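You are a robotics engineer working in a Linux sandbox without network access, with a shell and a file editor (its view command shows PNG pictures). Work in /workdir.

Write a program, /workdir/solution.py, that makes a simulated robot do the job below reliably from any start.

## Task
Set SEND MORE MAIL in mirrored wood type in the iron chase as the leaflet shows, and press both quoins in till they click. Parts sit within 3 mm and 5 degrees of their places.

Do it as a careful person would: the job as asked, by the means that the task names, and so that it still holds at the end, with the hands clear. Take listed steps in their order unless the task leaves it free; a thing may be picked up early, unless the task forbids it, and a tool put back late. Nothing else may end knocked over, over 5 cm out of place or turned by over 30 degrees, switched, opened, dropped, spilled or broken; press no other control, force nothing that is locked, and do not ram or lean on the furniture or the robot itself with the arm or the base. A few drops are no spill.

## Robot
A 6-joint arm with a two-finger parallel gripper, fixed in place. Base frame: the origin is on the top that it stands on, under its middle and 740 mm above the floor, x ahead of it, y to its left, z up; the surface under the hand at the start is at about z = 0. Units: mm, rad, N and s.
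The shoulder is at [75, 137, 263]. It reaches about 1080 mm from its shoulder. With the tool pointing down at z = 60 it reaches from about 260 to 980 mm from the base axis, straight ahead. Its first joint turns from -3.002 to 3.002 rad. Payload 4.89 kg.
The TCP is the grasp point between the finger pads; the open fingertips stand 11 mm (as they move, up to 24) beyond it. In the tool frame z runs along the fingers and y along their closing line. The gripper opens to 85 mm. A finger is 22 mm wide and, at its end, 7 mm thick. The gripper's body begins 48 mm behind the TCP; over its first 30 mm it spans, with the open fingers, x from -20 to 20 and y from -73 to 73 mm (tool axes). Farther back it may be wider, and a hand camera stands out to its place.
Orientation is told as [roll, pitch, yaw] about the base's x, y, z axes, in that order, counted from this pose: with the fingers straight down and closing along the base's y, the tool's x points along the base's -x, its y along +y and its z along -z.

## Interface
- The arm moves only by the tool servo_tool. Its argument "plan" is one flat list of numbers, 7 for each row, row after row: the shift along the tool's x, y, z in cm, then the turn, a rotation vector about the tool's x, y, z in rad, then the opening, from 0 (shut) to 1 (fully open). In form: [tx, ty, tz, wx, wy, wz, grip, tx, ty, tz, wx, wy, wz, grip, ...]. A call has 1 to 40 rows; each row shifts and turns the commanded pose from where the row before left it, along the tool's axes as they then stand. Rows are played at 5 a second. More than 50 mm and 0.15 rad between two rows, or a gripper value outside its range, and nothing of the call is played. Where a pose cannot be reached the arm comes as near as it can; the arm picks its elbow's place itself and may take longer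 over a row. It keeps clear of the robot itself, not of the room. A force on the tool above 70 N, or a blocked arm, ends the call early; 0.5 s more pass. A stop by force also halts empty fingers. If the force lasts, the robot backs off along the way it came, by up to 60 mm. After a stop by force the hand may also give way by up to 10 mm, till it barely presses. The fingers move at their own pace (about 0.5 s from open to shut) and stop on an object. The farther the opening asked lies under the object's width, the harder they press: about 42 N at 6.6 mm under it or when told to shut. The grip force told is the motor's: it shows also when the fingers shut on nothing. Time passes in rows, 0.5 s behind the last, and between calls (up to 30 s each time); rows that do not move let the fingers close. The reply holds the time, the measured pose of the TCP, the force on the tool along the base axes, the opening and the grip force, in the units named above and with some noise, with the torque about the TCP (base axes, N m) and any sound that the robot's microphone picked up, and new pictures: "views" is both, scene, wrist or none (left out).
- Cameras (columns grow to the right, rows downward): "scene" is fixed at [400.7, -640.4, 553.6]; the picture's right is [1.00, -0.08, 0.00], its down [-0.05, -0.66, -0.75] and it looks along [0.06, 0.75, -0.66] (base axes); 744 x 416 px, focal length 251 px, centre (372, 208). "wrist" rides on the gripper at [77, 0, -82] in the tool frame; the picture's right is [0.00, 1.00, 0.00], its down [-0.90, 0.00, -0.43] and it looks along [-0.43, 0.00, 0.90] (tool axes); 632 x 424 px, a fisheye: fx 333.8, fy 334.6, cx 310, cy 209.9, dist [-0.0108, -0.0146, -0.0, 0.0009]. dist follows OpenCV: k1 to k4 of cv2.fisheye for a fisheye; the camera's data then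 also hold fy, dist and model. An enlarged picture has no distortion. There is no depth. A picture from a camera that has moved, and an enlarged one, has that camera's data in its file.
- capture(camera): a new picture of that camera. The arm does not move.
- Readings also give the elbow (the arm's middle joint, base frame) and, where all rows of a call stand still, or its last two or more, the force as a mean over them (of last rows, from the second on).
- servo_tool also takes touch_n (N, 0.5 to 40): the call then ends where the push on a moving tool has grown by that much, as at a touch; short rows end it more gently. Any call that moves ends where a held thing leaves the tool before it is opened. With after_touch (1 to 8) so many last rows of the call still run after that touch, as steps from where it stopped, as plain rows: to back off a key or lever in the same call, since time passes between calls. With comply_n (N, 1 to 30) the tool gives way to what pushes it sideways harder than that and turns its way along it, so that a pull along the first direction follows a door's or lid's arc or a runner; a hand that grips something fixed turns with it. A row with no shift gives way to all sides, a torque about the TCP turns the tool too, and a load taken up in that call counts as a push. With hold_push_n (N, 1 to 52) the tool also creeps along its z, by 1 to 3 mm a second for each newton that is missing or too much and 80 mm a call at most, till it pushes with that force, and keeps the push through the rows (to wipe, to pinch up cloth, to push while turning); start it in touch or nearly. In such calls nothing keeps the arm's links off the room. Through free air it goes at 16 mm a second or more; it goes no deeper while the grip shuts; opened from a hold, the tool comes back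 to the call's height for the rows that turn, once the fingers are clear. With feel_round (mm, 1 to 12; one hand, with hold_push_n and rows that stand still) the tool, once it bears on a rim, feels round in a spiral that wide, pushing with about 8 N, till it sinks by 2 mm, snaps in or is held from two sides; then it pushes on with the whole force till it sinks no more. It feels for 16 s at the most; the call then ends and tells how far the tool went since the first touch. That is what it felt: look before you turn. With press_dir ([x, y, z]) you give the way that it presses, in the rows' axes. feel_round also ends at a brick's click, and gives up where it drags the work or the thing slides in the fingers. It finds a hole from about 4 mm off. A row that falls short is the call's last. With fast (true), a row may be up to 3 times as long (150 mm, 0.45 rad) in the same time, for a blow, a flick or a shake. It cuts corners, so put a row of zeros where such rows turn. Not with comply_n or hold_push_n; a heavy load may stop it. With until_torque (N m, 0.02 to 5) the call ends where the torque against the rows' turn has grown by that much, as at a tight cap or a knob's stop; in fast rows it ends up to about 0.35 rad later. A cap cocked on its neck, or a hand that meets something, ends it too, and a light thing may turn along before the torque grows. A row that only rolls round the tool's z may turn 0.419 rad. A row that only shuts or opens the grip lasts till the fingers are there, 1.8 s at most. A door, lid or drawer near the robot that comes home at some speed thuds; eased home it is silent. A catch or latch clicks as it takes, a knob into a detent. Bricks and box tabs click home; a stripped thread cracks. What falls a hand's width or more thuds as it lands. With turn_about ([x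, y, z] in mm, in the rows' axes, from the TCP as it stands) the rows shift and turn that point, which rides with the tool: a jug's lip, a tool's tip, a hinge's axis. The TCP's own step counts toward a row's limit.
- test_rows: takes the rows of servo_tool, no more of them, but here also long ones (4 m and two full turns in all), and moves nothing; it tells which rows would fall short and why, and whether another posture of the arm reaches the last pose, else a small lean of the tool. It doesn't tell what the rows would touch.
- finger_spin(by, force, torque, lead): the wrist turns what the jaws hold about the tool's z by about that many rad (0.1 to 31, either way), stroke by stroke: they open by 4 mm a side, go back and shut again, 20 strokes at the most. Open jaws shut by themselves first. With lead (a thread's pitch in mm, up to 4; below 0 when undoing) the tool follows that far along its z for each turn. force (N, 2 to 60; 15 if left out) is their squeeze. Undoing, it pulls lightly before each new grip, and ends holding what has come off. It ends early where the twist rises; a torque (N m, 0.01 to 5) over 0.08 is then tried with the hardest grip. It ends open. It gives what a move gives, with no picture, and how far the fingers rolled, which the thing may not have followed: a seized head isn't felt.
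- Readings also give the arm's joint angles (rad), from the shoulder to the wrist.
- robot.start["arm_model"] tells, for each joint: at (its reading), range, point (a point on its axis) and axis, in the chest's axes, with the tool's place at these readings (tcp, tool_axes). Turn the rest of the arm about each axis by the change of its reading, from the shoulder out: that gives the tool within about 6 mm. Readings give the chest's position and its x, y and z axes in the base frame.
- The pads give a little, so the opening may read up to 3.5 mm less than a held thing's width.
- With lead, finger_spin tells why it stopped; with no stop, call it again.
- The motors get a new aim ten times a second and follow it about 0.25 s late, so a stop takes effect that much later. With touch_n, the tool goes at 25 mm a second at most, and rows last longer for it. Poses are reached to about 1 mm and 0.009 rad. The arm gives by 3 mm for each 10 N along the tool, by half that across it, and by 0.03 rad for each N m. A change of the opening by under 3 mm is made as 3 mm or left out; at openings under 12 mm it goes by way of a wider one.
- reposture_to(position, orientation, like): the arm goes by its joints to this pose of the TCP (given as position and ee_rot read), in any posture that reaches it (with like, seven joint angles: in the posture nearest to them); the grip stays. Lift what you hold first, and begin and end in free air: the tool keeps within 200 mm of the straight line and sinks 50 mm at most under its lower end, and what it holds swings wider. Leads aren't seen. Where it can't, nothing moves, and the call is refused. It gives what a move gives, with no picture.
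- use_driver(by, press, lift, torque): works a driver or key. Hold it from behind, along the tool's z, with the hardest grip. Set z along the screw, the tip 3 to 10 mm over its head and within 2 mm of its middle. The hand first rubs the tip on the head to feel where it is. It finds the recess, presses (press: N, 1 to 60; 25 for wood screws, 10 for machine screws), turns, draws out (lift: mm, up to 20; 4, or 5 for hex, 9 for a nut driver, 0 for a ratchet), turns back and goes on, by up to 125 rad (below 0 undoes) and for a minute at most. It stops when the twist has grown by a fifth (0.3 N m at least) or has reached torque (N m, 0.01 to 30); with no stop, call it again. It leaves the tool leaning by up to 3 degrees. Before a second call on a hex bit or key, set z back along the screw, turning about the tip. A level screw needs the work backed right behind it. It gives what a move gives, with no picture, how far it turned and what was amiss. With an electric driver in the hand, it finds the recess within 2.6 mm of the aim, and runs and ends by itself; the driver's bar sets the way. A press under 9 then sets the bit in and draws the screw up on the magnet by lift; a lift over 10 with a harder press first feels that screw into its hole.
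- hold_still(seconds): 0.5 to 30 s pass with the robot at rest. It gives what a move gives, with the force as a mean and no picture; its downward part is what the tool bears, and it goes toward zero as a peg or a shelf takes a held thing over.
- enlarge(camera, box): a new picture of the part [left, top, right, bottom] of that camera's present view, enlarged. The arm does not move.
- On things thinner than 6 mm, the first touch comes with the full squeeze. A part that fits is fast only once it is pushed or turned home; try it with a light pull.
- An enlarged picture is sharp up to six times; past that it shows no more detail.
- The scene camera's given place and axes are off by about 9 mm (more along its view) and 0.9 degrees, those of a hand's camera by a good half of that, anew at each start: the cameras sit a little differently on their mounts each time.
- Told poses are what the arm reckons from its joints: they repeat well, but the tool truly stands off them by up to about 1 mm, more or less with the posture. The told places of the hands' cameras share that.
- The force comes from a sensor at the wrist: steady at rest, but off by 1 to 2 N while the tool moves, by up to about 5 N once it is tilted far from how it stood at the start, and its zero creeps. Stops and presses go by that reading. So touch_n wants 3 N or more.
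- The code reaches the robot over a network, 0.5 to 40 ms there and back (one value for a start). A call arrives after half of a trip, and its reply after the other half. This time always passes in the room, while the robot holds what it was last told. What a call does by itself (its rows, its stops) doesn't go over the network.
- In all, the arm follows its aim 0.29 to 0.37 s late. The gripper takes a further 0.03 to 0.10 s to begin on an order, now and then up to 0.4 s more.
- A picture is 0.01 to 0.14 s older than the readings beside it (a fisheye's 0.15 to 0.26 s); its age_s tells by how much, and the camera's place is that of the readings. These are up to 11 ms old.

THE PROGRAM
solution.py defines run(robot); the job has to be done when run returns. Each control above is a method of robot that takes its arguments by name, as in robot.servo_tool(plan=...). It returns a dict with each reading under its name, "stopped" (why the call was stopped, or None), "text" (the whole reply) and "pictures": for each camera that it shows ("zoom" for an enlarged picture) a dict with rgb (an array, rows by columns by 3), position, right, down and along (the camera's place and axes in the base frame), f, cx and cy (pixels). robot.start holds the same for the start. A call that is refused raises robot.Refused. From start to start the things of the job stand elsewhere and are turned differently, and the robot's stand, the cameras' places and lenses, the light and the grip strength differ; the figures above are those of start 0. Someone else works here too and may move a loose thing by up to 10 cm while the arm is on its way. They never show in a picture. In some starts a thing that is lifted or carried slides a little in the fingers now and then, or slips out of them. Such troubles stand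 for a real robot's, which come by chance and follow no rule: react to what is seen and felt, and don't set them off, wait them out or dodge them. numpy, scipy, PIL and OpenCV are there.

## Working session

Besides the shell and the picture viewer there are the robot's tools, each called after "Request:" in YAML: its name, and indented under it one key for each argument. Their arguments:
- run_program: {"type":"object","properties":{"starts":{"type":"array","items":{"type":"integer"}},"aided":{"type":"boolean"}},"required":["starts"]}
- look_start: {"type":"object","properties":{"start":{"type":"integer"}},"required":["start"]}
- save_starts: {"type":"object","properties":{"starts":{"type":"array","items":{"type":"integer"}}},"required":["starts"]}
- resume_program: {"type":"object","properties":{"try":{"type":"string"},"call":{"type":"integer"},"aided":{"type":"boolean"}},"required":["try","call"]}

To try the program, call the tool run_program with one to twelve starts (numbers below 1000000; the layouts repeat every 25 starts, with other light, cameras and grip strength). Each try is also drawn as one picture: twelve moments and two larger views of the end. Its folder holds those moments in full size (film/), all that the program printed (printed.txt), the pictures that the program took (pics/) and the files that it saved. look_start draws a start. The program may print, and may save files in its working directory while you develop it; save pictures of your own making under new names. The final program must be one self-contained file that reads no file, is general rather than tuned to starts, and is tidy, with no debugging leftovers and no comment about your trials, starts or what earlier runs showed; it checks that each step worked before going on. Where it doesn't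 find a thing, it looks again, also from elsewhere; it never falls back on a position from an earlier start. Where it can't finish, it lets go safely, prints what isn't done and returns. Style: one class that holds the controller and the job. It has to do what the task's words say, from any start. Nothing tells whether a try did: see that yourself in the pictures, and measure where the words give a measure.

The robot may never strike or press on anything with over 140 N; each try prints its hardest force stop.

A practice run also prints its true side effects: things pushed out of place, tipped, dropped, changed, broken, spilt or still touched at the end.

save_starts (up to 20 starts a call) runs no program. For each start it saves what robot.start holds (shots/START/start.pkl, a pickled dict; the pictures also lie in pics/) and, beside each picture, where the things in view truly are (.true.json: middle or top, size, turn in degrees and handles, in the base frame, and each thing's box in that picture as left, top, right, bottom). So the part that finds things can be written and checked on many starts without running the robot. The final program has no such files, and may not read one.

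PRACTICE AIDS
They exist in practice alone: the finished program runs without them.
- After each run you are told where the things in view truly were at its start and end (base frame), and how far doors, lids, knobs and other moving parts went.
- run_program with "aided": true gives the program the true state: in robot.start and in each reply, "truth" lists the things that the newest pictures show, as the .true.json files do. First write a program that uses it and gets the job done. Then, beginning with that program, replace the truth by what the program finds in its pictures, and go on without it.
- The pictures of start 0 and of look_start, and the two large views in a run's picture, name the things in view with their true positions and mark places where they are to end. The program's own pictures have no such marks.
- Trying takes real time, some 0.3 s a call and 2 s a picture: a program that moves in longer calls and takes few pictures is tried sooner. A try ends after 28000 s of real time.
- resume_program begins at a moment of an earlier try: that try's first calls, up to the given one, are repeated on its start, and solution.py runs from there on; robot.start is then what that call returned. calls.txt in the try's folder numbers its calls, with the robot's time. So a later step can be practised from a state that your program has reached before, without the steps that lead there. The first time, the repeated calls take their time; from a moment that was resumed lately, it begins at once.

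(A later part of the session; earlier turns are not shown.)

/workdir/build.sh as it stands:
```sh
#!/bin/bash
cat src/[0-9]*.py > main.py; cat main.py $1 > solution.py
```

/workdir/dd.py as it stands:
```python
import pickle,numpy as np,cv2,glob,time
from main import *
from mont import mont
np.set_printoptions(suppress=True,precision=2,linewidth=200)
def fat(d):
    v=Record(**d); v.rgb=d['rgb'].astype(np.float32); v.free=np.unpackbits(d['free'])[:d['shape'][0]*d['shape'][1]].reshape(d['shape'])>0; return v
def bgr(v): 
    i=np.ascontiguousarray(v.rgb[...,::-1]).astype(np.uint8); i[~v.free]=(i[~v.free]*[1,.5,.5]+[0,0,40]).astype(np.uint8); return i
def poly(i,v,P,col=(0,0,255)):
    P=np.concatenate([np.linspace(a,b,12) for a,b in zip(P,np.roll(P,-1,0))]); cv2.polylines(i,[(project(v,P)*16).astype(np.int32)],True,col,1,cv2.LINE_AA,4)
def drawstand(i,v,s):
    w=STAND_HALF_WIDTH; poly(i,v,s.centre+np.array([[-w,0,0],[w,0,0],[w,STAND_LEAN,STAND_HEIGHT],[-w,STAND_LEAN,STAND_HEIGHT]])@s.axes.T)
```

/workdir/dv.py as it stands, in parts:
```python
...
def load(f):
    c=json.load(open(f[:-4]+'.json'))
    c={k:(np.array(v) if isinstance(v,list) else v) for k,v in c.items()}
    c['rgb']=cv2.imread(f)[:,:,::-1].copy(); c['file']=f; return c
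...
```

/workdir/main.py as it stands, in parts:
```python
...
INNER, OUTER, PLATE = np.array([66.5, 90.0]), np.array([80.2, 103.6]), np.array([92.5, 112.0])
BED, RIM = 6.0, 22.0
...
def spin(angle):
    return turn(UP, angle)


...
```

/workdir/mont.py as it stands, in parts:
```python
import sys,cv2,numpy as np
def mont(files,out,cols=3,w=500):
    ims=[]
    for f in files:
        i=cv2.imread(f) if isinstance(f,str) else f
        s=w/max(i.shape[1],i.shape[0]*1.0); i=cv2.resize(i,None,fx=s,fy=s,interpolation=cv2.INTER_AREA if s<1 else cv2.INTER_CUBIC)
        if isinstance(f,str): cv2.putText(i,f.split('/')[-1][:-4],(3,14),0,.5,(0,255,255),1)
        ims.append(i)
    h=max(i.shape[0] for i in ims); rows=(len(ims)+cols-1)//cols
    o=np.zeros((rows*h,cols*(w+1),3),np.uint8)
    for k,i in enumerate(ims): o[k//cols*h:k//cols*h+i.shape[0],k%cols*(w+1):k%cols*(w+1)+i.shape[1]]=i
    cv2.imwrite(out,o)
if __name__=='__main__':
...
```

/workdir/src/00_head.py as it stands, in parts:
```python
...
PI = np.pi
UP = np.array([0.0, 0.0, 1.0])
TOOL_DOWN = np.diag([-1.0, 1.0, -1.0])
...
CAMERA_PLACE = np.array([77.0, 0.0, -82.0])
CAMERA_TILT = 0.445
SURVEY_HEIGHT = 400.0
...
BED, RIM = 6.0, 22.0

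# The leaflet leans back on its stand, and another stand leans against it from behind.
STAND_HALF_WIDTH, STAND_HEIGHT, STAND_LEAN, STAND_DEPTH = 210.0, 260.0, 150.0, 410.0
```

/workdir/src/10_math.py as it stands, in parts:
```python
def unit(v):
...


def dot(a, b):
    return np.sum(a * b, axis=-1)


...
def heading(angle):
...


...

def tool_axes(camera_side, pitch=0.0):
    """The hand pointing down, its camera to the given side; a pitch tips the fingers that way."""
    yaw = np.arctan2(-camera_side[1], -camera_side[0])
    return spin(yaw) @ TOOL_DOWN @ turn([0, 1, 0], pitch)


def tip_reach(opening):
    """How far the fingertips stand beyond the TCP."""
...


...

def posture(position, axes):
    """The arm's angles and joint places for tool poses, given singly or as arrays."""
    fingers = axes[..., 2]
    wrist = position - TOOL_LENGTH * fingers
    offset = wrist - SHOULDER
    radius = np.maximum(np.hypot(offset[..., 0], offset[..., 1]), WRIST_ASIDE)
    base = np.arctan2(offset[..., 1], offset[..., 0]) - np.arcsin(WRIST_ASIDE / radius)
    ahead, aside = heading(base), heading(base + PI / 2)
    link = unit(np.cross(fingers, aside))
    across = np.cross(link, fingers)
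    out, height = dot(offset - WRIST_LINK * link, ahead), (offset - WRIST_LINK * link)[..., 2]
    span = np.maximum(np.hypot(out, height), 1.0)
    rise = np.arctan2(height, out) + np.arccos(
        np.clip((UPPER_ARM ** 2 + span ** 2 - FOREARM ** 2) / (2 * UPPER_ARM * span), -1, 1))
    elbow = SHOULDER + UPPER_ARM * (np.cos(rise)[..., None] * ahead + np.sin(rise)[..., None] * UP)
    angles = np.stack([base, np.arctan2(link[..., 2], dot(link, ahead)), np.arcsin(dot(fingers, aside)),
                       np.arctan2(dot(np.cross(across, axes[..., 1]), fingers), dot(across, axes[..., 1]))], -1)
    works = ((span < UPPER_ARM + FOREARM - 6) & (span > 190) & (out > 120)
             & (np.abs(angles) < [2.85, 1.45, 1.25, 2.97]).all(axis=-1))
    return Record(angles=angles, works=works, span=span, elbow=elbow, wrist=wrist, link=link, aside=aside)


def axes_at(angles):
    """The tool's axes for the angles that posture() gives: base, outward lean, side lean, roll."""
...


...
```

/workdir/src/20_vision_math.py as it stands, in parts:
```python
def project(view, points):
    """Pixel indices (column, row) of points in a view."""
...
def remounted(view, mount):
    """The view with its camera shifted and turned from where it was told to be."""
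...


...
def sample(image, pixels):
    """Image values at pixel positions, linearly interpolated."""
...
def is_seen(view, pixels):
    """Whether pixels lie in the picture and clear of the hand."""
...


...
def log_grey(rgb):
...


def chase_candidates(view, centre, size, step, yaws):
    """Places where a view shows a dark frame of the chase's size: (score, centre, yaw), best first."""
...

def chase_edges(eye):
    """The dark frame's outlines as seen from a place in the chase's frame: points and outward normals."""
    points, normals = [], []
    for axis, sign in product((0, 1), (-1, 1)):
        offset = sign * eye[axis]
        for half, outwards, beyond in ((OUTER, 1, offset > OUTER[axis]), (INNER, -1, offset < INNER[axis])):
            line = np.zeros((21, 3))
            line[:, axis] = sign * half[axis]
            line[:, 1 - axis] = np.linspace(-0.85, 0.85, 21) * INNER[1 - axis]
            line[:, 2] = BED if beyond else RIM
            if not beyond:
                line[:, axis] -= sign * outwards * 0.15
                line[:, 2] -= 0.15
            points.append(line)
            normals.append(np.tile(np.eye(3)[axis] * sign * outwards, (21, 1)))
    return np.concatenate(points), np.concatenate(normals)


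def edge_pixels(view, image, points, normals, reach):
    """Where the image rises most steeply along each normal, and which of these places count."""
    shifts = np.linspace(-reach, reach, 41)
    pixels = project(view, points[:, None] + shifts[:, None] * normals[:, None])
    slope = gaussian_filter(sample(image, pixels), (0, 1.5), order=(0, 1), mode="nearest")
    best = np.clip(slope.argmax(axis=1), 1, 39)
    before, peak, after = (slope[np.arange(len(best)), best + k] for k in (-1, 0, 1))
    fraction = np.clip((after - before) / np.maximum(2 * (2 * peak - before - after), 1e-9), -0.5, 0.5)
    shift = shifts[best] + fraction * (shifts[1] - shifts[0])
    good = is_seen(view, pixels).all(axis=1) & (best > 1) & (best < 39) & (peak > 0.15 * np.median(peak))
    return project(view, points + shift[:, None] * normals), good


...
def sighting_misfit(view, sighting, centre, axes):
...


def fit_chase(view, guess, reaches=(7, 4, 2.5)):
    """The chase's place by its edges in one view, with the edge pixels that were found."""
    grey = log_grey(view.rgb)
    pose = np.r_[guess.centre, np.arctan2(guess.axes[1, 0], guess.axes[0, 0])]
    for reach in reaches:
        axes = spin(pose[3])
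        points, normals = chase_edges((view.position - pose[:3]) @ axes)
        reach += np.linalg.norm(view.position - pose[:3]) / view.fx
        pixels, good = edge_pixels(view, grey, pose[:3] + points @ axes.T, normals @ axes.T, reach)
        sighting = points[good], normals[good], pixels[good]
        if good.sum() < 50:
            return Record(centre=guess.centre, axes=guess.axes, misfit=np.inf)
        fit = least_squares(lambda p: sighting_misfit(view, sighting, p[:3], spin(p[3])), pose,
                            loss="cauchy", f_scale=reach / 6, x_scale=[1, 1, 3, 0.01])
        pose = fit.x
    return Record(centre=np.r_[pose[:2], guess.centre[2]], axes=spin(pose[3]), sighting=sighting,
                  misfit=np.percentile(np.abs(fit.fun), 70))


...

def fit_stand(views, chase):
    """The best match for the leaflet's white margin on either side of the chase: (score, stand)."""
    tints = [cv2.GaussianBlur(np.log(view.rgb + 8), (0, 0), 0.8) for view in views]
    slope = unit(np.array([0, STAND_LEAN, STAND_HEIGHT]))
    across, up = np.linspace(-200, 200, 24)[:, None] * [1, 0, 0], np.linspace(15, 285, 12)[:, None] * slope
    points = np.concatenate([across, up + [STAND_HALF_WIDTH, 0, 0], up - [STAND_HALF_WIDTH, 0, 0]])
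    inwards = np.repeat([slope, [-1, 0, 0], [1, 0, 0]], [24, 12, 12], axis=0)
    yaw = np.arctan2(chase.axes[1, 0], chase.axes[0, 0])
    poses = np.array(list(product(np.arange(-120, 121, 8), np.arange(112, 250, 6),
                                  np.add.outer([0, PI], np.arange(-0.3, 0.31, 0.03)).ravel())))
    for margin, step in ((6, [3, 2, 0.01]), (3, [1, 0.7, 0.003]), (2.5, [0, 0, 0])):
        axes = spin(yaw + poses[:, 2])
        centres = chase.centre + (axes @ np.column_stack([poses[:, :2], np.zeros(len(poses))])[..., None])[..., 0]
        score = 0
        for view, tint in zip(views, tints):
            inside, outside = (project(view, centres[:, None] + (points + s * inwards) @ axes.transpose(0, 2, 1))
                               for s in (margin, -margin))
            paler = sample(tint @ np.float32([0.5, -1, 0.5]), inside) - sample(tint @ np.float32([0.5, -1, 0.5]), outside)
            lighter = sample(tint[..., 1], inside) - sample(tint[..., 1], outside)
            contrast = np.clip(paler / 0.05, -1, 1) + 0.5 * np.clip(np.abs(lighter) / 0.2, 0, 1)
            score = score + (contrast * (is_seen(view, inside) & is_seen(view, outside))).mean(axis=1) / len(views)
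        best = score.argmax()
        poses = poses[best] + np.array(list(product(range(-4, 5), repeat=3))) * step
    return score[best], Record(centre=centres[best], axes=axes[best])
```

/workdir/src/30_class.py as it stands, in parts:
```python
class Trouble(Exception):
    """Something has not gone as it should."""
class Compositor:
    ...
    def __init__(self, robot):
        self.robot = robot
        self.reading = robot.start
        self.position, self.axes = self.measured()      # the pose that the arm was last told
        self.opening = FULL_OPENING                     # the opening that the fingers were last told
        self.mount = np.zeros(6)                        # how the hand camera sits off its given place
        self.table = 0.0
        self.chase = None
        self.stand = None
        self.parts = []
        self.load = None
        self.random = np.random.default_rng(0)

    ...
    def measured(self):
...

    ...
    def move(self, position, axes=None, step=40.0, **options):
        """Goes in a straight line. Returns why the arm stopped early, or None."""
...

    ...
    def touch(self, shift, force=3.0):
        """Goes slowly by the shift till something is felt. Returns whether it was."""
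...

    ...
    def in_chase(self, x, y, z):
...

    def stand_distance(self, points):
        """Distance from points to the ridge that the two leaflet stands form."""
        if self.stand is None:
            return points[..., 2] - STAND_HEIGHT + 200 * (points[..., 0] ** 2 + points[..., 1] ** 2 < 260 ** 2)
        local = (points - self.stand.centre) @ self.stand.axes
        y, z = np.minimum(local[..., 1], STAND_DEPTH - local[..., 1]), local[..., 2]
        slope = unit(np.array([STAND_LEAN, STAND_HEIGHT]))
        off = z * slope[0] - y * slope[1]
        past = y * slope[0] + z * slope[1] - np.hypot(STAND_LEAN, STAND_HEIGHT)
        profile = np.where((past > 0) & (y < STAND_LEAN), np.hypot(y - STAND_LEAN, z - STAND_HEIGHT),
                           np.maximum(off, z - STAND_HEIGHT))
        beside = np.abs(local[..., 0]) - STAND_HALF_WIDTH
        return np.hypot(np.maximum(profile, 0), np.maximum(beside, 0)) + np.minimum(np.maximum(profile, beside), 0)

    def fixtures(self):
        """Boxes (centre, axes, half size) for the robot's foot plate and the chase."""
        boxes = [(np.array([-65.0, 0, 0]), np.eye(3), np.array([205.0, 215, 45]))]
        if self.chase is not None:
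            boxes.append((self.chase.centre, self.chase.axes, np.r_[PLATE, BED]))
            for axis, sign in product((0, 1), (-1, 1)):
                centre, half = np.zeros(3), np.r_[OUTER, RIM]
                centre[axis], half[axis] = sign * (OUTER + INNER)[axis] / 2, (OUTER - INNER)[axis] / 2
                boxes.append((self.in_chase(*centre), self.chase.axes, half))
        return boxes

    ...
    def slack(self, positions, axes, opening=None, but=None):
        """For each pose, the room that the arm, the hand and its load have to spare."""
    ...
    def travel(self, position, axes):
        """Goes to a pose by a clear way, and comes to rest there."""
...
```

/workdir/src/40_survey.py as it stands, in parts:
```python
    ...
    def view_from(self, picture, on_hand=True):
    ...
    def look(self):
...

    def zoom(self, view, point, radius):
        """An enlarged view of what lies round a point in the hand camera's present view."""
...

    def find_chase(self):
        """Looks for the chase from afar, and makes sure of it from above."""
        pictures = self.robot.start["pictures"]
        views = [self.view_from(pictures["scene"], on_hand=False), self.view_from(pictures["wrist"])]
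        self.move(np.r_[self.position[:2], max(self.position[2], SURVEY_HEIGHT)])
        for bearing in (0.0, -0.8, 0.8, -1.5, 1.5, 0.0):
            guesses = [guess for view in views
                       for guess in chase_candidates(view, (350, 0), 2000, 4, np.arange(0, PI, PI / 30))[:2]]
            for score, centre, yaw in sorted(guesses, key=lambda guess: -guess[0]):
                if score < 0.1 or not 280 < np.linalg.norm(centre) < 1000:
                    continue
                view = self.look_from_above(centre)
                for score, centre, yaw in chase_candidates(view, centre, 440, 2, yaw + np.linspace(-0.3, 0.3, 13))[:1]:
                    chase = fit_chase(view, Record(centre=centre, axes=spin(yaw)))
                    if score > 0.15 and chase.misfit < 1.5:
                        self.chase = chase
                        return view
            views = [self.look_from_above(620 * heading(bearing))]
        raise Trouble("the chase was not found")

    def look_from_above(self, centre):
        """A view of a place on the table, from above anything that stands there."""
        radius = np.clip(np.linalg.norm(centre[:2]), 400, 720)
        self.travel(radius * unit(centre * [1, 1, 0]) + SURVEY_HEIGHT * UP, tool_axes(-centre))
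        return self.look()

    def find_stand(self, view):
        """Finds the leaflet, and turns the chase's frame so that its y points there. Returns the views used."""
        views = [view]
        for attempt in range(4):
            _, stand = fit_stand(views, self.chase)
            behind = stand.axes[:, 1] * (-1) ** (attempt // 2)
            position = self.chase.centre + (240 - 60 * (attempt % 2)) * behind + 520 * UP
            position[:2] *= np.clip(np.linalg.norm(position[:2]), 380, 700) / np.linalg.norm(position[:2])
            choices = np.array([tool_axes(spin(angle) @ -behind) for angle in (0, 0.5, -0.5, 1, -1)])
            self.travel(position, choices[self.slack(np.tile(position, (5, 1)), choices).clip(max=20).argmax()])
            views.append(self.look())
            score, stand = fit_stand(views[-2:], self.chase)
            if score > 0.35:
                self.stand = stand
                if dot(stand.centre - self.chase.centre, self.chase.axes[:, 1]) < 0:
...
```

```bash
cd /workdir; python3 - <<'E'
from dd import *
ims=[]
for s in (0,1,2,3,9,10):
    D=pickle.load(open(f'runs/014_start{s}/data.pkl','rb')); c=D['chase']; print('start',s)
    for d,sg in D['sight']:
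        v=remounted(fat(d),D['mount'])
        r=sighting_misfit(v,sg,c.centre,c.axes)
        yaw=np.arctan2(c.axes[1,0],c.axes[0,0])
        f=least_squares(lambda p:sighting_misfit(v,sg,c.centre+p[:3],spin(yaw+p[3]/1000)),np.zeros(4),loss='cauchy',f_scale=.2)
        if s in(0,9): print('  ',len(r),'70%',np.percentile(abs(r),70).round(2),'free',f.x,np.percentile(abs(f.fun),70).round(2),'eye',((v.position-c.centre)@c.axes).round())
    v=remounted(fat(D['standviews'][-1]),D['mount']); i=bgr(v); drawstand(i,v,D['stand']); st=D['stand']
    poly(i,v,st.centre+np.array([[-210,260,260],[210,260,260],[210,410,0],[-210,410,0]])@st.axes.T,(0,255,255)); ims.append(i)
mont(ims,'v/a.png',2,700)
E
```

```text
start 0
   141 70% 0.38 free [-0.28  0.37 -0.11 -0.09] 0.17 eye [ -5. -50. 221.]
   133 70% 11.54 free [  3.66   2.94 -17.72  -1.5 ] 0.54 eye [-125.  105.  267.]
   111 70% 2.42 free [ -8.    -4.68 -12.45  -3.03] 1.14 eye [ 64.  61. 207.]
   145 70% 0.24 free [-0.08 -0.08  0.07  0.09] 0.21 eye [-21.  35. 221.]
   152 70% 0.5 free [ 0.01  0.25 -0.04 -0.06] 0.41 eye [-92. -14. 204.]
   147 70% 12.78 free [ 8.48  9.27 -0.77 -0.44] 0.67 eye [ 91. -75. 196.]
   162 70% 0.4 free [-0.04 -0.29  0.3  -0.03] 0.2 eye [ 47. -16. 222.]
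start 1
start 2
start 3
start 9
   113 70% 0.51 free [-0.08 12.93 -0.08  0.42] 0.28 eye [-13. -42. 228.]
   165 70% 1.03 free [-0.96 -0.14 -0.05 -0.22] 0.62 eye [ 72.  66. 212.]
   107 70% 0.46 free [ 0.22 -3.73 -0.01  0.17] 0.22 eye [-16.  46. 228.]
   146 70% 1.17 free [ 0.91 -0.06  0.68 -2.52] 0.51 eye [-93.   0. 212.]
   161 70% 0.54 free [-0.27 -0.04  0.22  1.44] 0.52 eye [ 87. -81. 199.]
   162 70% 0.47 free [-0.09  0.03  0.36 -0.35] 0.42 eye [ 45. -17. 228.]
start 10
```

View /workdir/v/a.png

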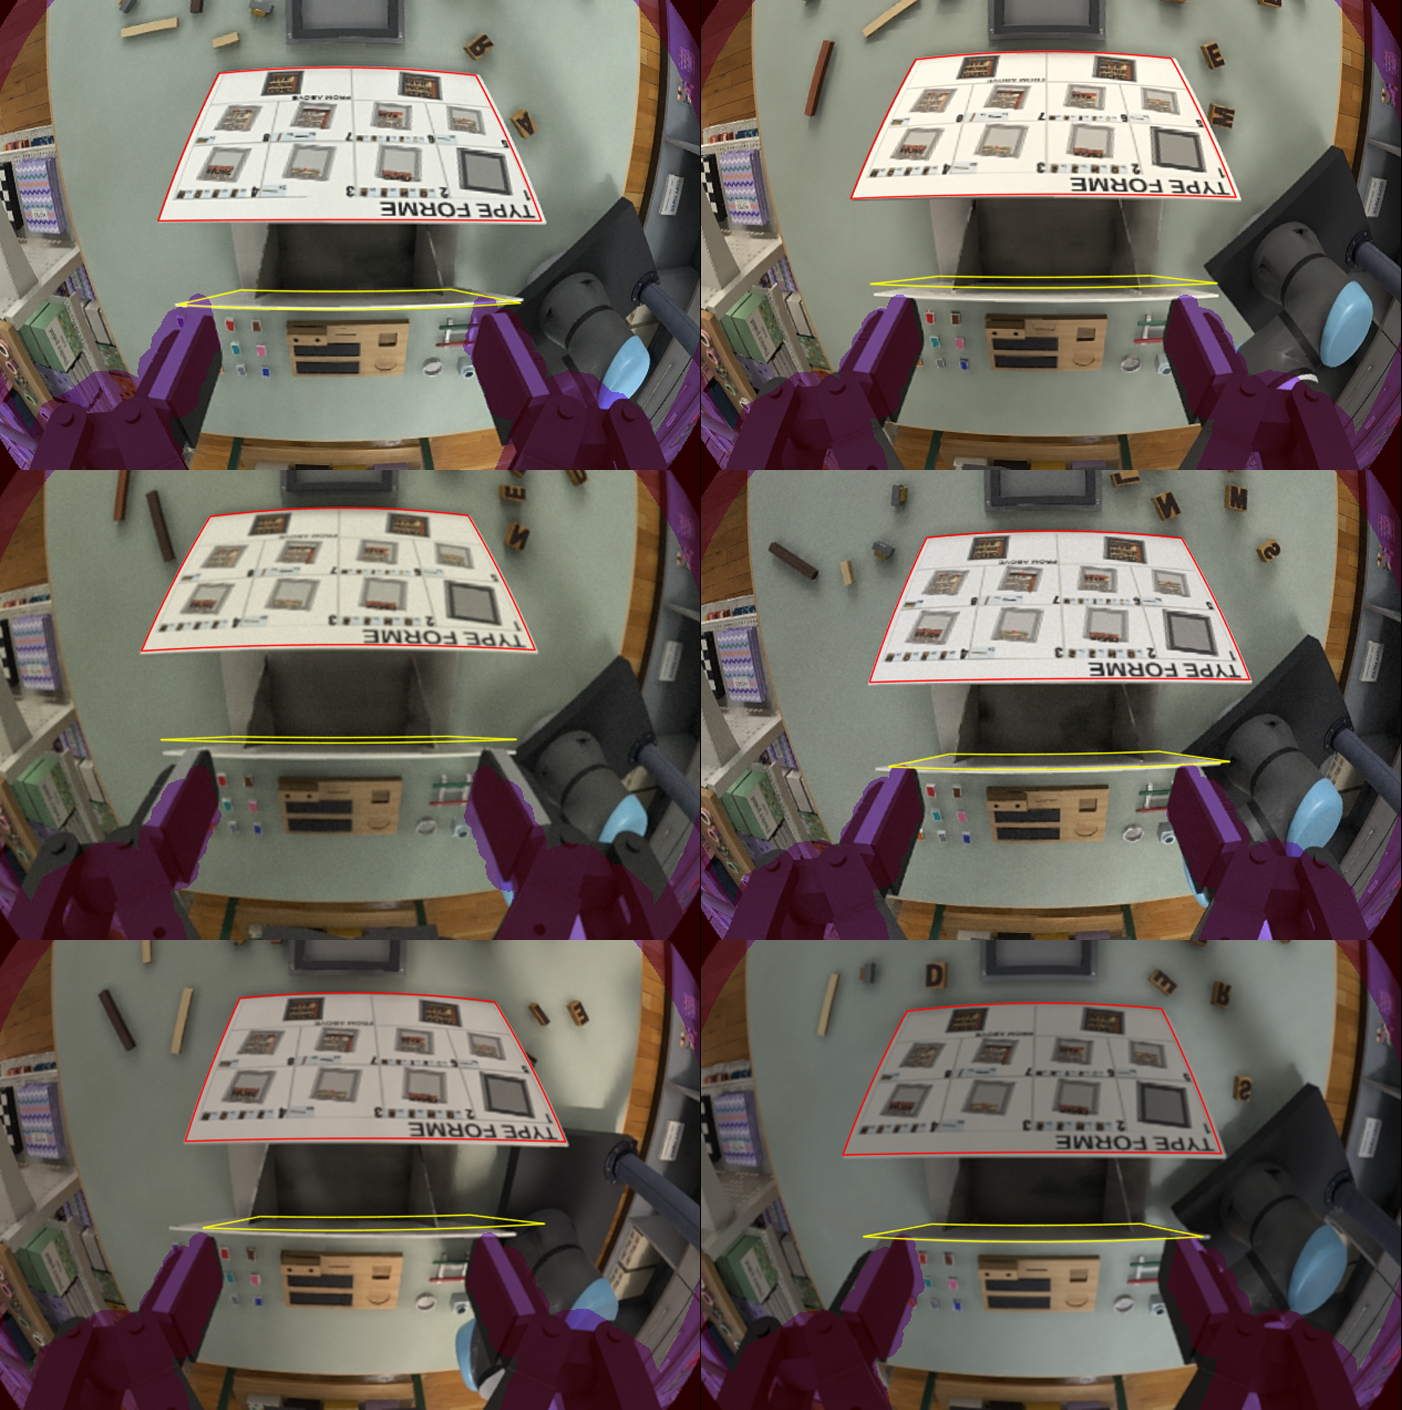

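```bash
cd /workdir; python3 - <<'E'
s=open('src/20_vision_math.py').read()
a=s.index('def fit_chase'); b=s.index('def fit_stand')
s=s[:a]+'''def sight_chase(view, chase, reach):
    """The chase's edges as found near where they are expected: points, normals and pixels."""
    points, normals = chase_edges((view.position - chase.centre) @ chase.axes)
    reach += np.linalg.norm(view.position - chase.centre) / view.fx
    pixels, good = edge_pixels(view, log_grey(view.rgb), chase.centre + points @ chase.axes.T,
                               normals @ chase.axes.T, reach)
    return points[good], normals[good], pixels[good]


def match_chase(view, guess):
    """Where the chase's edges match a view best near a guess, and the share of them that does."""
    grey = cv2.GaussianBlur(log_grey(view.rgb), (0, 0), 1.0)
    points, normals = (column[::2] for column in chase_edges((view.position - guess.centre) @ guess.axes))
    pose = np.r_[guess.centre, np.arctan2(guess.axes[1, 0], guess.axes[0, 0])]
    shifts = np.array(list(product(range(-8, 9), range(-8, 9), (-1, 0, 1), (-1, 0, 1))))
    for margin, step in ((3, [2.5, 2.5, 8, 0.03]), (2, [0.7, 0.7, 4, 0.012]), (1.5, [0.3, 0.3, 2, 0.005])):
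        poses = pose + shifts * step
        inside, outside = (project(view, poses[:, None, :3] + (points + s * normals) @ spin(-poses[:, 3]))
                           for s in (-margin, margin))
        contrast = np.clip((sample(grey, outside) - sample(grey, inside)) / 0.25, -1, 1) * is_seen(view, outside)
        pose = poses[contrast.mean(axis=1).argmax()]
    return Record(centre=pose[:3], axes=spin(pose[3]), score=contrast.mean(axis=1).max())


def fit_mount(views, matches, chase):
    """The camera's mount and the chase's place that explain the chase's edges in all views."""
    def misfit(p):
        centre = np.r_[p[6:8], chase.centre[2]]
        edges = [sighting_misfit(remounted(view, p[:6]), sighting, centre, spin(p[8]))
                 for view, sighting in zip(views, sightings)]
        return np.concatenate(edges + [p[:6] * [0.02, 0.02, 0.02, 10, 10, 10]])

    sightings = [sight_chase(view, match, 2.5) for view, match in zip(views, matches)]
    pose = np.r_[np.zeros(6), chase.centre[:2], np.arctan2(chase.axes[1, 0], chase.axes[0, 0])]
    for scale in (2.0, 0.6, 0.3):
        fit = least_squares(misfit, pose, loss="cauchy", f_scale=scale, x_scale=[1, 1, 1] + [0.005] * 3 + [1, 1, 0.01])
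        pose = fit.x
        chase = Record(centre=np.r_[pose[6:8], chase.centre[2]], axes=spin(pose[8]),
                       misfit=np.percentile(np.abs(fit.fun), 70))
        sightings = [sight_chase(remounted(view, pose[:6]), chase, 2.0) for view in views]
    return pose[:6], chase


'''+s[b:]
open('src/20_vision_math.py','w').write(s)
E
./build.sh; cat > t2.py <<'E'
from dd import *
import main
allr={}
for s in (0,1,2,3,9,10):
    D=pickle.load(open(f'runs/014_start{s}/data.pkl','rb')); c=D['chase']; t=time.time()
    views=[remounted(fat(d),np.zeros(6)) for d,_ in D['sight']]
    h=match_chase(fat(D['high']),c); g=Record(centre=np.r_[h.centre[:2],c.centre[2]],axes=h.axes)
    ms=[match_chase(v,g) for v in views]
    m,c2=fit_mount(views,ms,g)
    print(s,round(h.score,2),np.array([x.score for x in ms]),m[:3],m[3:]*1000,c2.centre,np.degrees(np.arctan2(c2.axes[1,0],c2.axes[0,0])).round(2),round(c2.misfit,2),round(time.time()-t,1))
    for v in views:
        v=remounted(v,m); sg=sight_chase(v,c2,2.); r=sighting_misfit(v,sg,c2.centre,c2.axes); P,N,_=sg
        eye=(v.position-c2.centre)@c2.axes
        for ax in(0,1):
          for sign in(-1,1):
            for o in(-1,1):
                k=(N[:,ax]==sign*o)&(P[:,ax]*sign>0)
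                if k.sum()>8: allr.setdefault((ax,o,P[k][0,2]>10),[]).append(((eye[ax]-P[k][0,ax])*sign*o/eye[2],np.median(r[k]),np.std(r[k])))
for k,a in sorted(allr.items()):
    a=np.array(a); p=np.polyfit(a[:,0],a[:,1],1); print(k,len(a),'mean',a[:,1].mean().round(2),'sd',a[:,1].std().round(2),'fit',p,'range',a[:,0].min().round(2),a[:,0].max().round(2),'inner sd',np.median(a[:,2]).round(2))
E
python3 t2.py
```

```text
0 0.94 [0.88 0.97 0.87 0.86 0.92 0.93 0.96] [-3.62 -3.74  4.1 ] [ 6.48 11.23 -2.27] [760.72 -81.98  -0.3 ] 45.37 0.51 1.0
1 0.89 [0.87 0.96 0.88 0.86 0.82 0.89] [-0.3  -0.47 -3.3 ] [-0.64 -1.79  1.46] [690.13 -11.52   0.6 ] 44.92 0.42 0.9
2 0.82 [0.8  0.82 0.85] [-1.24  7.41  2.84] [-2.69  3.08 -0.25] [760.45 -82.03   0.3 ] 44.92 0.45 0.5
3 0.91 [0.87 0.95 0.88 0.88 0.91 0.89 0.94] [-1.98  0.31 -1.46] [1.44 7.67 1.8 ] [689.54 -80.99  -0.3 ] 44.93 0.48 1.0
9 0.9 [0.88 0.89 0.84 0.74 0.95 0.96] [-0.18 -1.28 -2.42] [ -7.    -2.08 -14.19] [ 430.5  -543.78   -0.7 ] 0.54 0.62 0.9
10 0.96 [0.86 0.96 0.85 0.88 0.96 0.97] [ 2.34  0.65 -1.46] [0.06 5.1  3.21] [654.87 -45.52  -0.1 ] 45.04 0.42 0.9
(0, -1, np.False_) 55 mean -0.32 sd 0.42 fit [-1.41  0.27] range 0.01 0.83 inner sd 0.15
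(0, -1, np.True_) 15 mean 0.42 sd 0.37 fit [2.33 0.75] range -0.27 -0.0 inner sd 0.24
(0, 1, np.False_) 13 mean -0.41 sd 0.42 fit [ 2.39 -0.65] range 0.03 0.22 inner sd 0.08
(0, 1, np.True_) 56 mean -0.03 sd 0.33 fit [ 0.01 -0.03] range -0.89 -0.03 inner sd 0.1
(1, -1, np.False_) 66 mean 0.12 sd 1.07 fit [ 1.22 -0.41] range 0.04 0.87 inner sd 0.45
(1, -1, np.True_) 4 mean -0.03 sd 0.11 fit [-4.24 -0.35] range -0.1 -0.05 inner sd 0.05
(1, 1, np.False_) 4 mean -0.52 sd 0.33 fit [-12.41  -0.21] range 0.01 0.05 inner sd 0.09
(1, 1, np.True_) 64 mean -0.05 sd 0.32 fit [-0.18 -0.15] range -0.94 -0.1 inner sd 0.12
```

```bash
cd /workdir; python3 - <<'E'
s=open('src/20_vision_math.py').read()
a=s.index('def chase_edges'); b=s.index('def edge_pixels')
s=s[:a]+'''def chase_edges(eye):
    """The rim's edges as seen from a place in the chase's frame: points, and normals towards the lighter side."""
    points, normals = [], []
    for axis, sign in product((0, 1), (-1, 1)):
        offset = sign * eye[axis]
        edges = [(OUTER, 1)] * bool(offset < OUTER[axis]) + [(INNER, -1)] * bool(offset > INNER[axis])
        for half, lighter in edges + [(INNER, 1)] * bool(offset < INNER[axis] - 0.25 * eye[2]):
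            line = np.full((21, 3), RIM - 0.15)
            line[:, axis] = sign * half[axis]
            line[:, 1 - axis] = np.linspace(-0.85, 0.85, 21) * INNER[1 - axis]
            points.append(line)
            normals.append(np.tile(np.eye(3)[axis] * sign * lighter, (21, 1)))
    return np.concatenate(points), np.concatenate(normals)


'''+s[b:]
open('src/20_vision_math.py','w').write(s)
s=open('t2.py').read().replace("k=(N[:,ax]==sign*o)&(P[:,ax]*sign>0)","k=(N[:,ax]==sign*o)&(P[:,ax]*sign>0)&((abs(P[:,ax])>INNER[ax]+3)==w)").replace("for o in(-1,1):","for o,w in product((-1,1),(0,1)):").replace("(ax,o,P[k][0,2]>10)","(ax,o,w)")
open('t2.py','w').write(s)
E
./build.sh; python3 t2.py
```

```text
0 0.94 [0.83 0.97 0.92 0.81 0.89 0.89 0.96] [-2.83 -3.84  3.76] [ 5.48  8.14 -3.3 ] [760.76 -82.03  -0.3 ] 45.35 0.28 1.0
1 0.92 [0.82 0.94 0.96 0.83 0.84 0.92] [ 0.86 -0.52 -3.51] [-1.52 -6.14 -0.58] [690.15 -11.64   0.6 ] 44.93 0.3 0.8
2 0.81 [0.72 0.77 0.88] [11.39  4.38  3.15] [  9.98 -55.24  -2.06] [754.81 -78.42   0.3 ] 44.23 1.3 0.6
3 0.95 [0.82 0.94 0.93 0.86 0.92 0.89 0.96] [-1.52  0.33 -1.8 ] [0.59 5.5  2.36] [689.61 -81.01  -0.3 ] 44.84 0.31 0.9
9 0.88 [0.82 0.95 0.79 0.72 0.93 0.96] [-0.05 -0.59 -2.63] [ -5.49  -3.16 -12.39] [ 430.55 -543.85   -0.7 ] 0.39 0.35 0.9
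10 0.88 [0.81 0.95 0.87 0.84 0.91 0.96] [ 2.63  0.78 -1.74] [0.03 3.75 2.26] [654.95 -45.48  -0.1 ] 45.05 0.19 0.9
(0, -1, 0) 15 mean 0.29 sd 0.25 fit [0.97 0.42] range -0.27 -0.0 inner sd 0.22
(0, 1, 0) 37 mean 0.08 sd 0.48 fit [-0.43 -0.15] range -0.81 -0.26 inner sd 0.11
(0, 1, 1) 56 mean -0.02 sd 0.35 fit [-0.32 -0.16] range -0.88 -0.03 inner sd 0.09
(1, -1, 0) 4 mean -0.28 sd 0.14 fit [-4.76 -0.65] range -0.1 -0.06 inner sd 0.05
(1, 1, 0) 45 mean 0.14 sd 0.47 fit [-0.28 -0.02] range -0.88 -0.3 inner sd 0.13
(1, 1, 1) 65 mean 0.06 sd 0.47 fit [-0.43 -0.15] range -0.94 -0.1 inner sd 0.11
```

```bash
cd /workdir; python3 - <<'E'
s=open('src/20_vision_math.py').read()
a=s.index('def chase_edges'); b=s.index('def edge_pixels')
s=s[:a]+'''def chase_edges(eye, with_bed=False):
    """The frame's edges as seen from a place in the chase's frame: points, and normals towards the lighter side."""
    points, normals = [], []
    for axis, sign in product((0, 1), (-1, 1)):
        offset = sign * eye[axis]
        edges = [(OUTER, RIM, 1, offset < OUTER[axis]), (INNER, RIM, -1, offset > INNER[axis]),
                 (INNER, RIM, 1, offset < INNER[axis] - 0.25 * eye[2] and not with_bed),
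                 (OUTER, BED, 1, offset > OUTER[axis] and with_bed), (INNER, BED, -1, offset < INNER[axis] and with_bed)]
        for half, height, lighter, _ in filter(lambda edge: edge[3], edges):
            line = np.full((21, 3), height - 0.15)
            line[:, axis] = sign * half[axis]
            line[:, 1 - axis] = np.linspace(-0.85, 0.85, 21) * INNER[1 - axis]
            points.append(line)
            normals.append(np.tile(np.eye(3)[axis] * sign * lighter, (21, 1)))
    return np.concatenate(points), np.concatenate(normals)


'''+s[b:]
s=s.replace("chase_edges((view.position - guess.centre) @ guess.axes))","chase_edges((view.position - guess.centre) @ guess.axes, True))")
a=s.index('def fit_mount'); b=s.index('def fit_stand')
s=s[:a]+'''def fit_mount(views, matches, chase, trust):
    """The camera's mount and the chase's place that explain the chase's edges in all views."""
    def misfit(p):
        centre = np.r_[p[6:8], chase.centre[2]]
        return np.concatenate([sighting_misfit(remounted(view, p[:6]), sighting, centre, spin(p[8]))
                               for view, sighting in zip(views, sightings)]
                              + [np.repeat((p - first) * weights, 100)])

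    sightings = [sight_chase(view, match, 2.5) for view, match in zip(views, matches)]
    pose = first = np.r_[np.zeros(6), chase.centre[:2], yaw_of(chase.axes)]
    weights = np.r_[[0.002] * 3, [1] * 3, trust, trust, 150 * trust]
    for scale in (2.0, 0.6, 0.3):
        fit = least_squares(misfit, pose, loss="cauchy", f_scale=scale, x_scale=[1, 1, 1] + [0.005] * 3 + [1, 1, 0.01])
        pose = fit.x
        found = Record(centre=np.r_[pose[6:8], chase.centre[2]], axes=spin(pose[8]))
        sightings = [sight_chase(remounted(view, pose[:6]), found, 2.0) for view in views]
    return pose[:6], found, np.percentile(np.abs(fit.fun[:-900]), 70)


'''+s[b:]
s=s.replace("np.arctan2(guess.axes[1, 0], guess.axes[0, 0])","yaw_of(guess.axes)").replace("np.arctan2(chase.axes[1, 0], chase.axes[0, 0])","yaw_of(chase.axes)")
open('src/20_vision_math.py','w').write(s)
s=open('src/10_math.py').read()
s=s.replace('''def tool_axes(''','''def yaw_of(axes):
    return np.arctan2(axes[1, 0], axes[0, 0])


def tool_axes(''')
s=s.replace('''def posture(''','''def stand_distance(points, stand):
    """Signed distance from points to a leaflet's stand, a wedge with its foot edge along x."""
    x, y, z = np.moveaxis((points - stand.centre) @ stand.axes, -1, 0)
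    length = np.hypot(STAND_LEAN, STAND_HEIGHT)
    off, up = (z * STAND_LEAN - y * STAND_HEIGHT) / length, (y * STAND_LEAN + z * STAND_HEIGHT) / length
    profile = np.where((up > length) & (y < STAND_LEAN), np.hypot(y - STAND_LEAN, z - STAND_HEIGHT),
                       np.maximum(np.maximum(off, z - STAND_HEIGHT), y - STAND_DEPTH))
    beside = np.abs(x) - STAND_HALF_WIDTH
    return np.hypot(np.maximum(profile, 0), np.maximum(beside, 0)) + np.minimum(np.maximum(profile, beside), 0)


def posture(''')
open('src/10_math.py','w').write(s)
s=open('src/00_head.py').read()
s=s.replace("STAND_HALF_WIDTH, STAND_HEIGHT, STAND_LEAN, STAND_DEPTH = 210.0, 260.0, 150.0, 410.0","STAND_HALF_WIDTH, STAND_HEIGHT, STAND_LEAN, STAND_DEPTH = 210.0, 261.0, 151.0, 225.0\nREAR_STAND_FOOT = 560.0").replace("and another stand leans against it from behind","back to back with the stand of another kit")
open('src/00_head.py','w').write(s)
s=open('src/30_class.py').read()
a=s.index('    def stand_distance'); b=s.index('    def fixtures')
s=s[:a]+'''    def stand_distance(self, points):
        """Distance from points to the leaflet stands; till they are found, to wherever they might be."""
        if not self.stands:
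            return points[..., 2] - STAND_HEIGHT + 200 * (np.hypot(points[..., 0], points[..., 1]) < 260)
        return np.min([stand_distance(points, stand) for stand in self.stands], axis=0)

'''+s[b:]
s=s.replace("self.stand = None","self.stands = []")
open('src/30_class.py','w').write(s)
s=open('src/40_survey.py').read()
a=s.index('    def find_chase')
s=s[:a]+'''    def find_chase(self):
        """Looks for the chase from afar, and makes sure of it from above. Returns that view."""
        pictures = self.robot.start["pictures"]
        views = [self.view_from(pictures["scene"], on_hand=False), self.view_from(pictures["wrist"])]
        self.move(np.r_[self.position[:2], max(self.position[2], SURVEY_HEIGHT)])
        for bearing in (0.0, -0.8, 0.8, -1.5, 1.5, 0.0):
            guesses = [guess for view in views
                       for guess in chase_candidates(view, (350, 0), 2000, 4, np.arange(0, PI, PI / 30))[:2]]
            for score, centre, yaw in sorted(guesses, key=lambda guess: -guess[0]):
                if score < 0.1 or not 280 < np.linalg.norm(centre) < 1000:
                    continue
                view = self.look_from_above(centre)
                for _, centre, yaw in chase_candidates(view, centre, 440, 2, yaw + np.linspace(-0.3, 0.3, 13))[:1]:
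                    match = match_chase(view, Record(centre=centre, axes=spin(yaw)))
                    if match.score > 0.6:
                        self.chase = Record(centre=match.centre * [1, 1, 0], axes=match.axes)
                        return view
            views = [self.look_from_above(620 * heading(bearing))]
        raise Trouble("the chase was not found")

    def look_from_above(self, centre):
        """A view of a place on the table, from above anything that stands there."""
        radius = np.clip(np.linalg.norm(centre[:2]), 400, 720)
        self.travel(radius * unit(centre * [1, 1, 0]) + SURVEY_HEIGHT * UP, tool_axes(-centre))
        return self.look()

    def find_leaflet(self, view):
        """Finds the leaflet, and turns the chase's frame so that its y points there. Returns the views used."""
        views = [view]
        for attempt in range(4):
            _, stand = fit_stand(views, self.chase)
            behind = stand.axes[:, 1] * (-1) ** (attempt // 2)
            position = self.chase.centre + (220 - 60 * (attempt % 2)) * behind + 520 * UP
            position[:2] *= np.clip(np.linalg.norm(position[:2]), 380, 700) / np.linalg.norm(position[:2])
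            choices = np.array([tool_axes(spin(angle) @ -behind) for angle in (0, 0.5, -0.5, 1, -1)])
            self.travel(position, choices[self.slack(np.tile(position, (5, 1)), choices).clip(max=20).argmax()])
            views.append(self.look())
            score, stand = fit_stand(views[-2:], self.chase)
            if score > 0.3:
                if dot(stand.centre - self.chase.centre, self.chase.axes[:, 1]) < 0:
                    self.chase.axes = self.chase.axes @ spin(PI)
                self.place_stands(stand)
                return views[-2:]
        raise Trouble("the leaflet was not found")

    def place_stands(self, front):
        self.stands = [front, Record(centre=self.in_chase(0, REAR_STAND_FOOT, 0), axes=self.chase.axes @ spin(PI))]

    def calibrate(self):
        """Finds the chase's exact place by touch, and the camera's mount from views of the chase."""
        base = posture(self.chase.centre, TOOL_DOWN).angles[0]
        leans = [(0, 0), (0.45, 0), (0, -0.4), (0, 0), (0, 0.4), (-0.4, 0), (0, 0)]
        self.opening = 0.0
        views, matches = [], []
        for lean, roll in zip(leans, np.linspace(-2.4, 2.4, 7)):
            axes = axes_at(np.r_[base, lean, roll])
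            sight = axes @ [-np.sin(CAMERA_TILT - 0.2), 0, np.cos(CAMERA_TILT - 0.2)]
            places = self.chase.centre - np.outer([230, 270, 320, 380], sight) - axes @ CAMERA_PLACE
            for place in places[self.slack(places, np.tile(axes, (4, 1, 1))) > 25][:1]:
                self.travel(place, axes)
                view = self.zoom(self.look(), self.in_chase(0, 0, RIM), 135)
                match = match_chase(view, self.chase)
                if match.score > 0.55:
                    views.append(view)
                    matches.append(match)
        if len(views) < 3:
            raise Trouble("the chase was not seen well enough")
        _, self.chase, _ = fit_mount(views, matches, self.chase, trust=0.001)
        self.feel_chase()
        self.mount, _, misfit = fit_mount(views, matches, self.chase, trust=3.0)
        if misfit > 1.0:
            raise Trouble("the camera and the fingers disagree about the chase")

    def feel_chase(self):
        """Corrects the chase's place by touching its bed and its walls."""
        axes = self.hand_across_lines()
        self.travel(self.in_chase(0, -30, BED + 38), axes)
        if not self.touch(-26 * UP):
            raise Trouble("the chase's bed was not felt")
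        self.table = self.chase.centre[2] = self.reading["position"][2] - tip_reach(0) - BED
        felt = []
        for x, y, way in ((50, -72, (1, 0)), (-50, -72, (-1, 0)), (0, -72, (0, -1)),
                          (50, 68, (1, 0)), (-50, 68, (-1, 0)), (0, 72, (0, 1))):
            way = self.chase.axes[:, :2] @ way
            self.move(self.in_chase(x, y, BED + 28))
            if not self.touch(13 * way):
                raise Trouble("a wall of the chase was not felt")
            felt.append(dot(self.measured()[0] - self.chase.centre, way))
            self.move(self.position - 4 * way)
        self.move(self.position + 60 * UP)
        near, far = (felt[0] - felt[1]) / 2, (felt[3] - felt[4]) / 2
        self.chase = Record(centre=self.in_chase((near + far) / 2, (felt[5] - felt[2]) / 2, 0),
                            axes=self.chase.axes @ spin((near - far) / 140))

    def hand_across_lines(self):
        """The upright hand that closes across the lines of type and has most room at the head of the chase."""
        choices = np.array([tool_axes(sign * self.chase.axes[:, 0]) for sign in (1, -1)])
        places = np.tile(self.in_chase(0, 75, 60), (2, 1))
        room = self.slack(places, choices, 0.0).clip(max=10)
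        return choices[np.argmax(room - np.abs(posture(places, choices).angles[:, 3]))]

'''
open('src/40_survey.py','w').write(s)
E
./build.sh; python3 - <<'E'
from dd import *
rows=[]
for f in ['014_start0','014_start1','014_start2','014_start3','014_start9','014_start10','013_start4','013_start7']:
    D=pickle.load(open(f'runs/{f}/data.pkl','rb')); zs=[fat(d) for k,d in D['views'] if k=='zoom']; print(f,len(zs),[round(z.fx) for z in zs][:5])
    rows+=[bgr(z) for z in (zs[::2]+zs[1::2])[:8]]
mont(rows,'v/a.png',8,190)
E
```

```text
014_start0 16 [1151, 1795, 1688, 1615, 1844]
014_start1 16 [2300, 1797, 2193, 1727, 2358]
014_start2 16 [2006, 1740, 1313, 1643, 1575]
014_start3 16 [1524, 1795, 1575, 1719, 1749]
014_start9 16 [1334, 2062, 2358, 1943, 2038]
014_start10 9 [1516, 1856, 1257, 1782, 1670]
013_start4 17 [2170, 1791, 1753, 2358, 1624]
013_start7 16 [1692, 1410, 2038, 1318, 1534]
```

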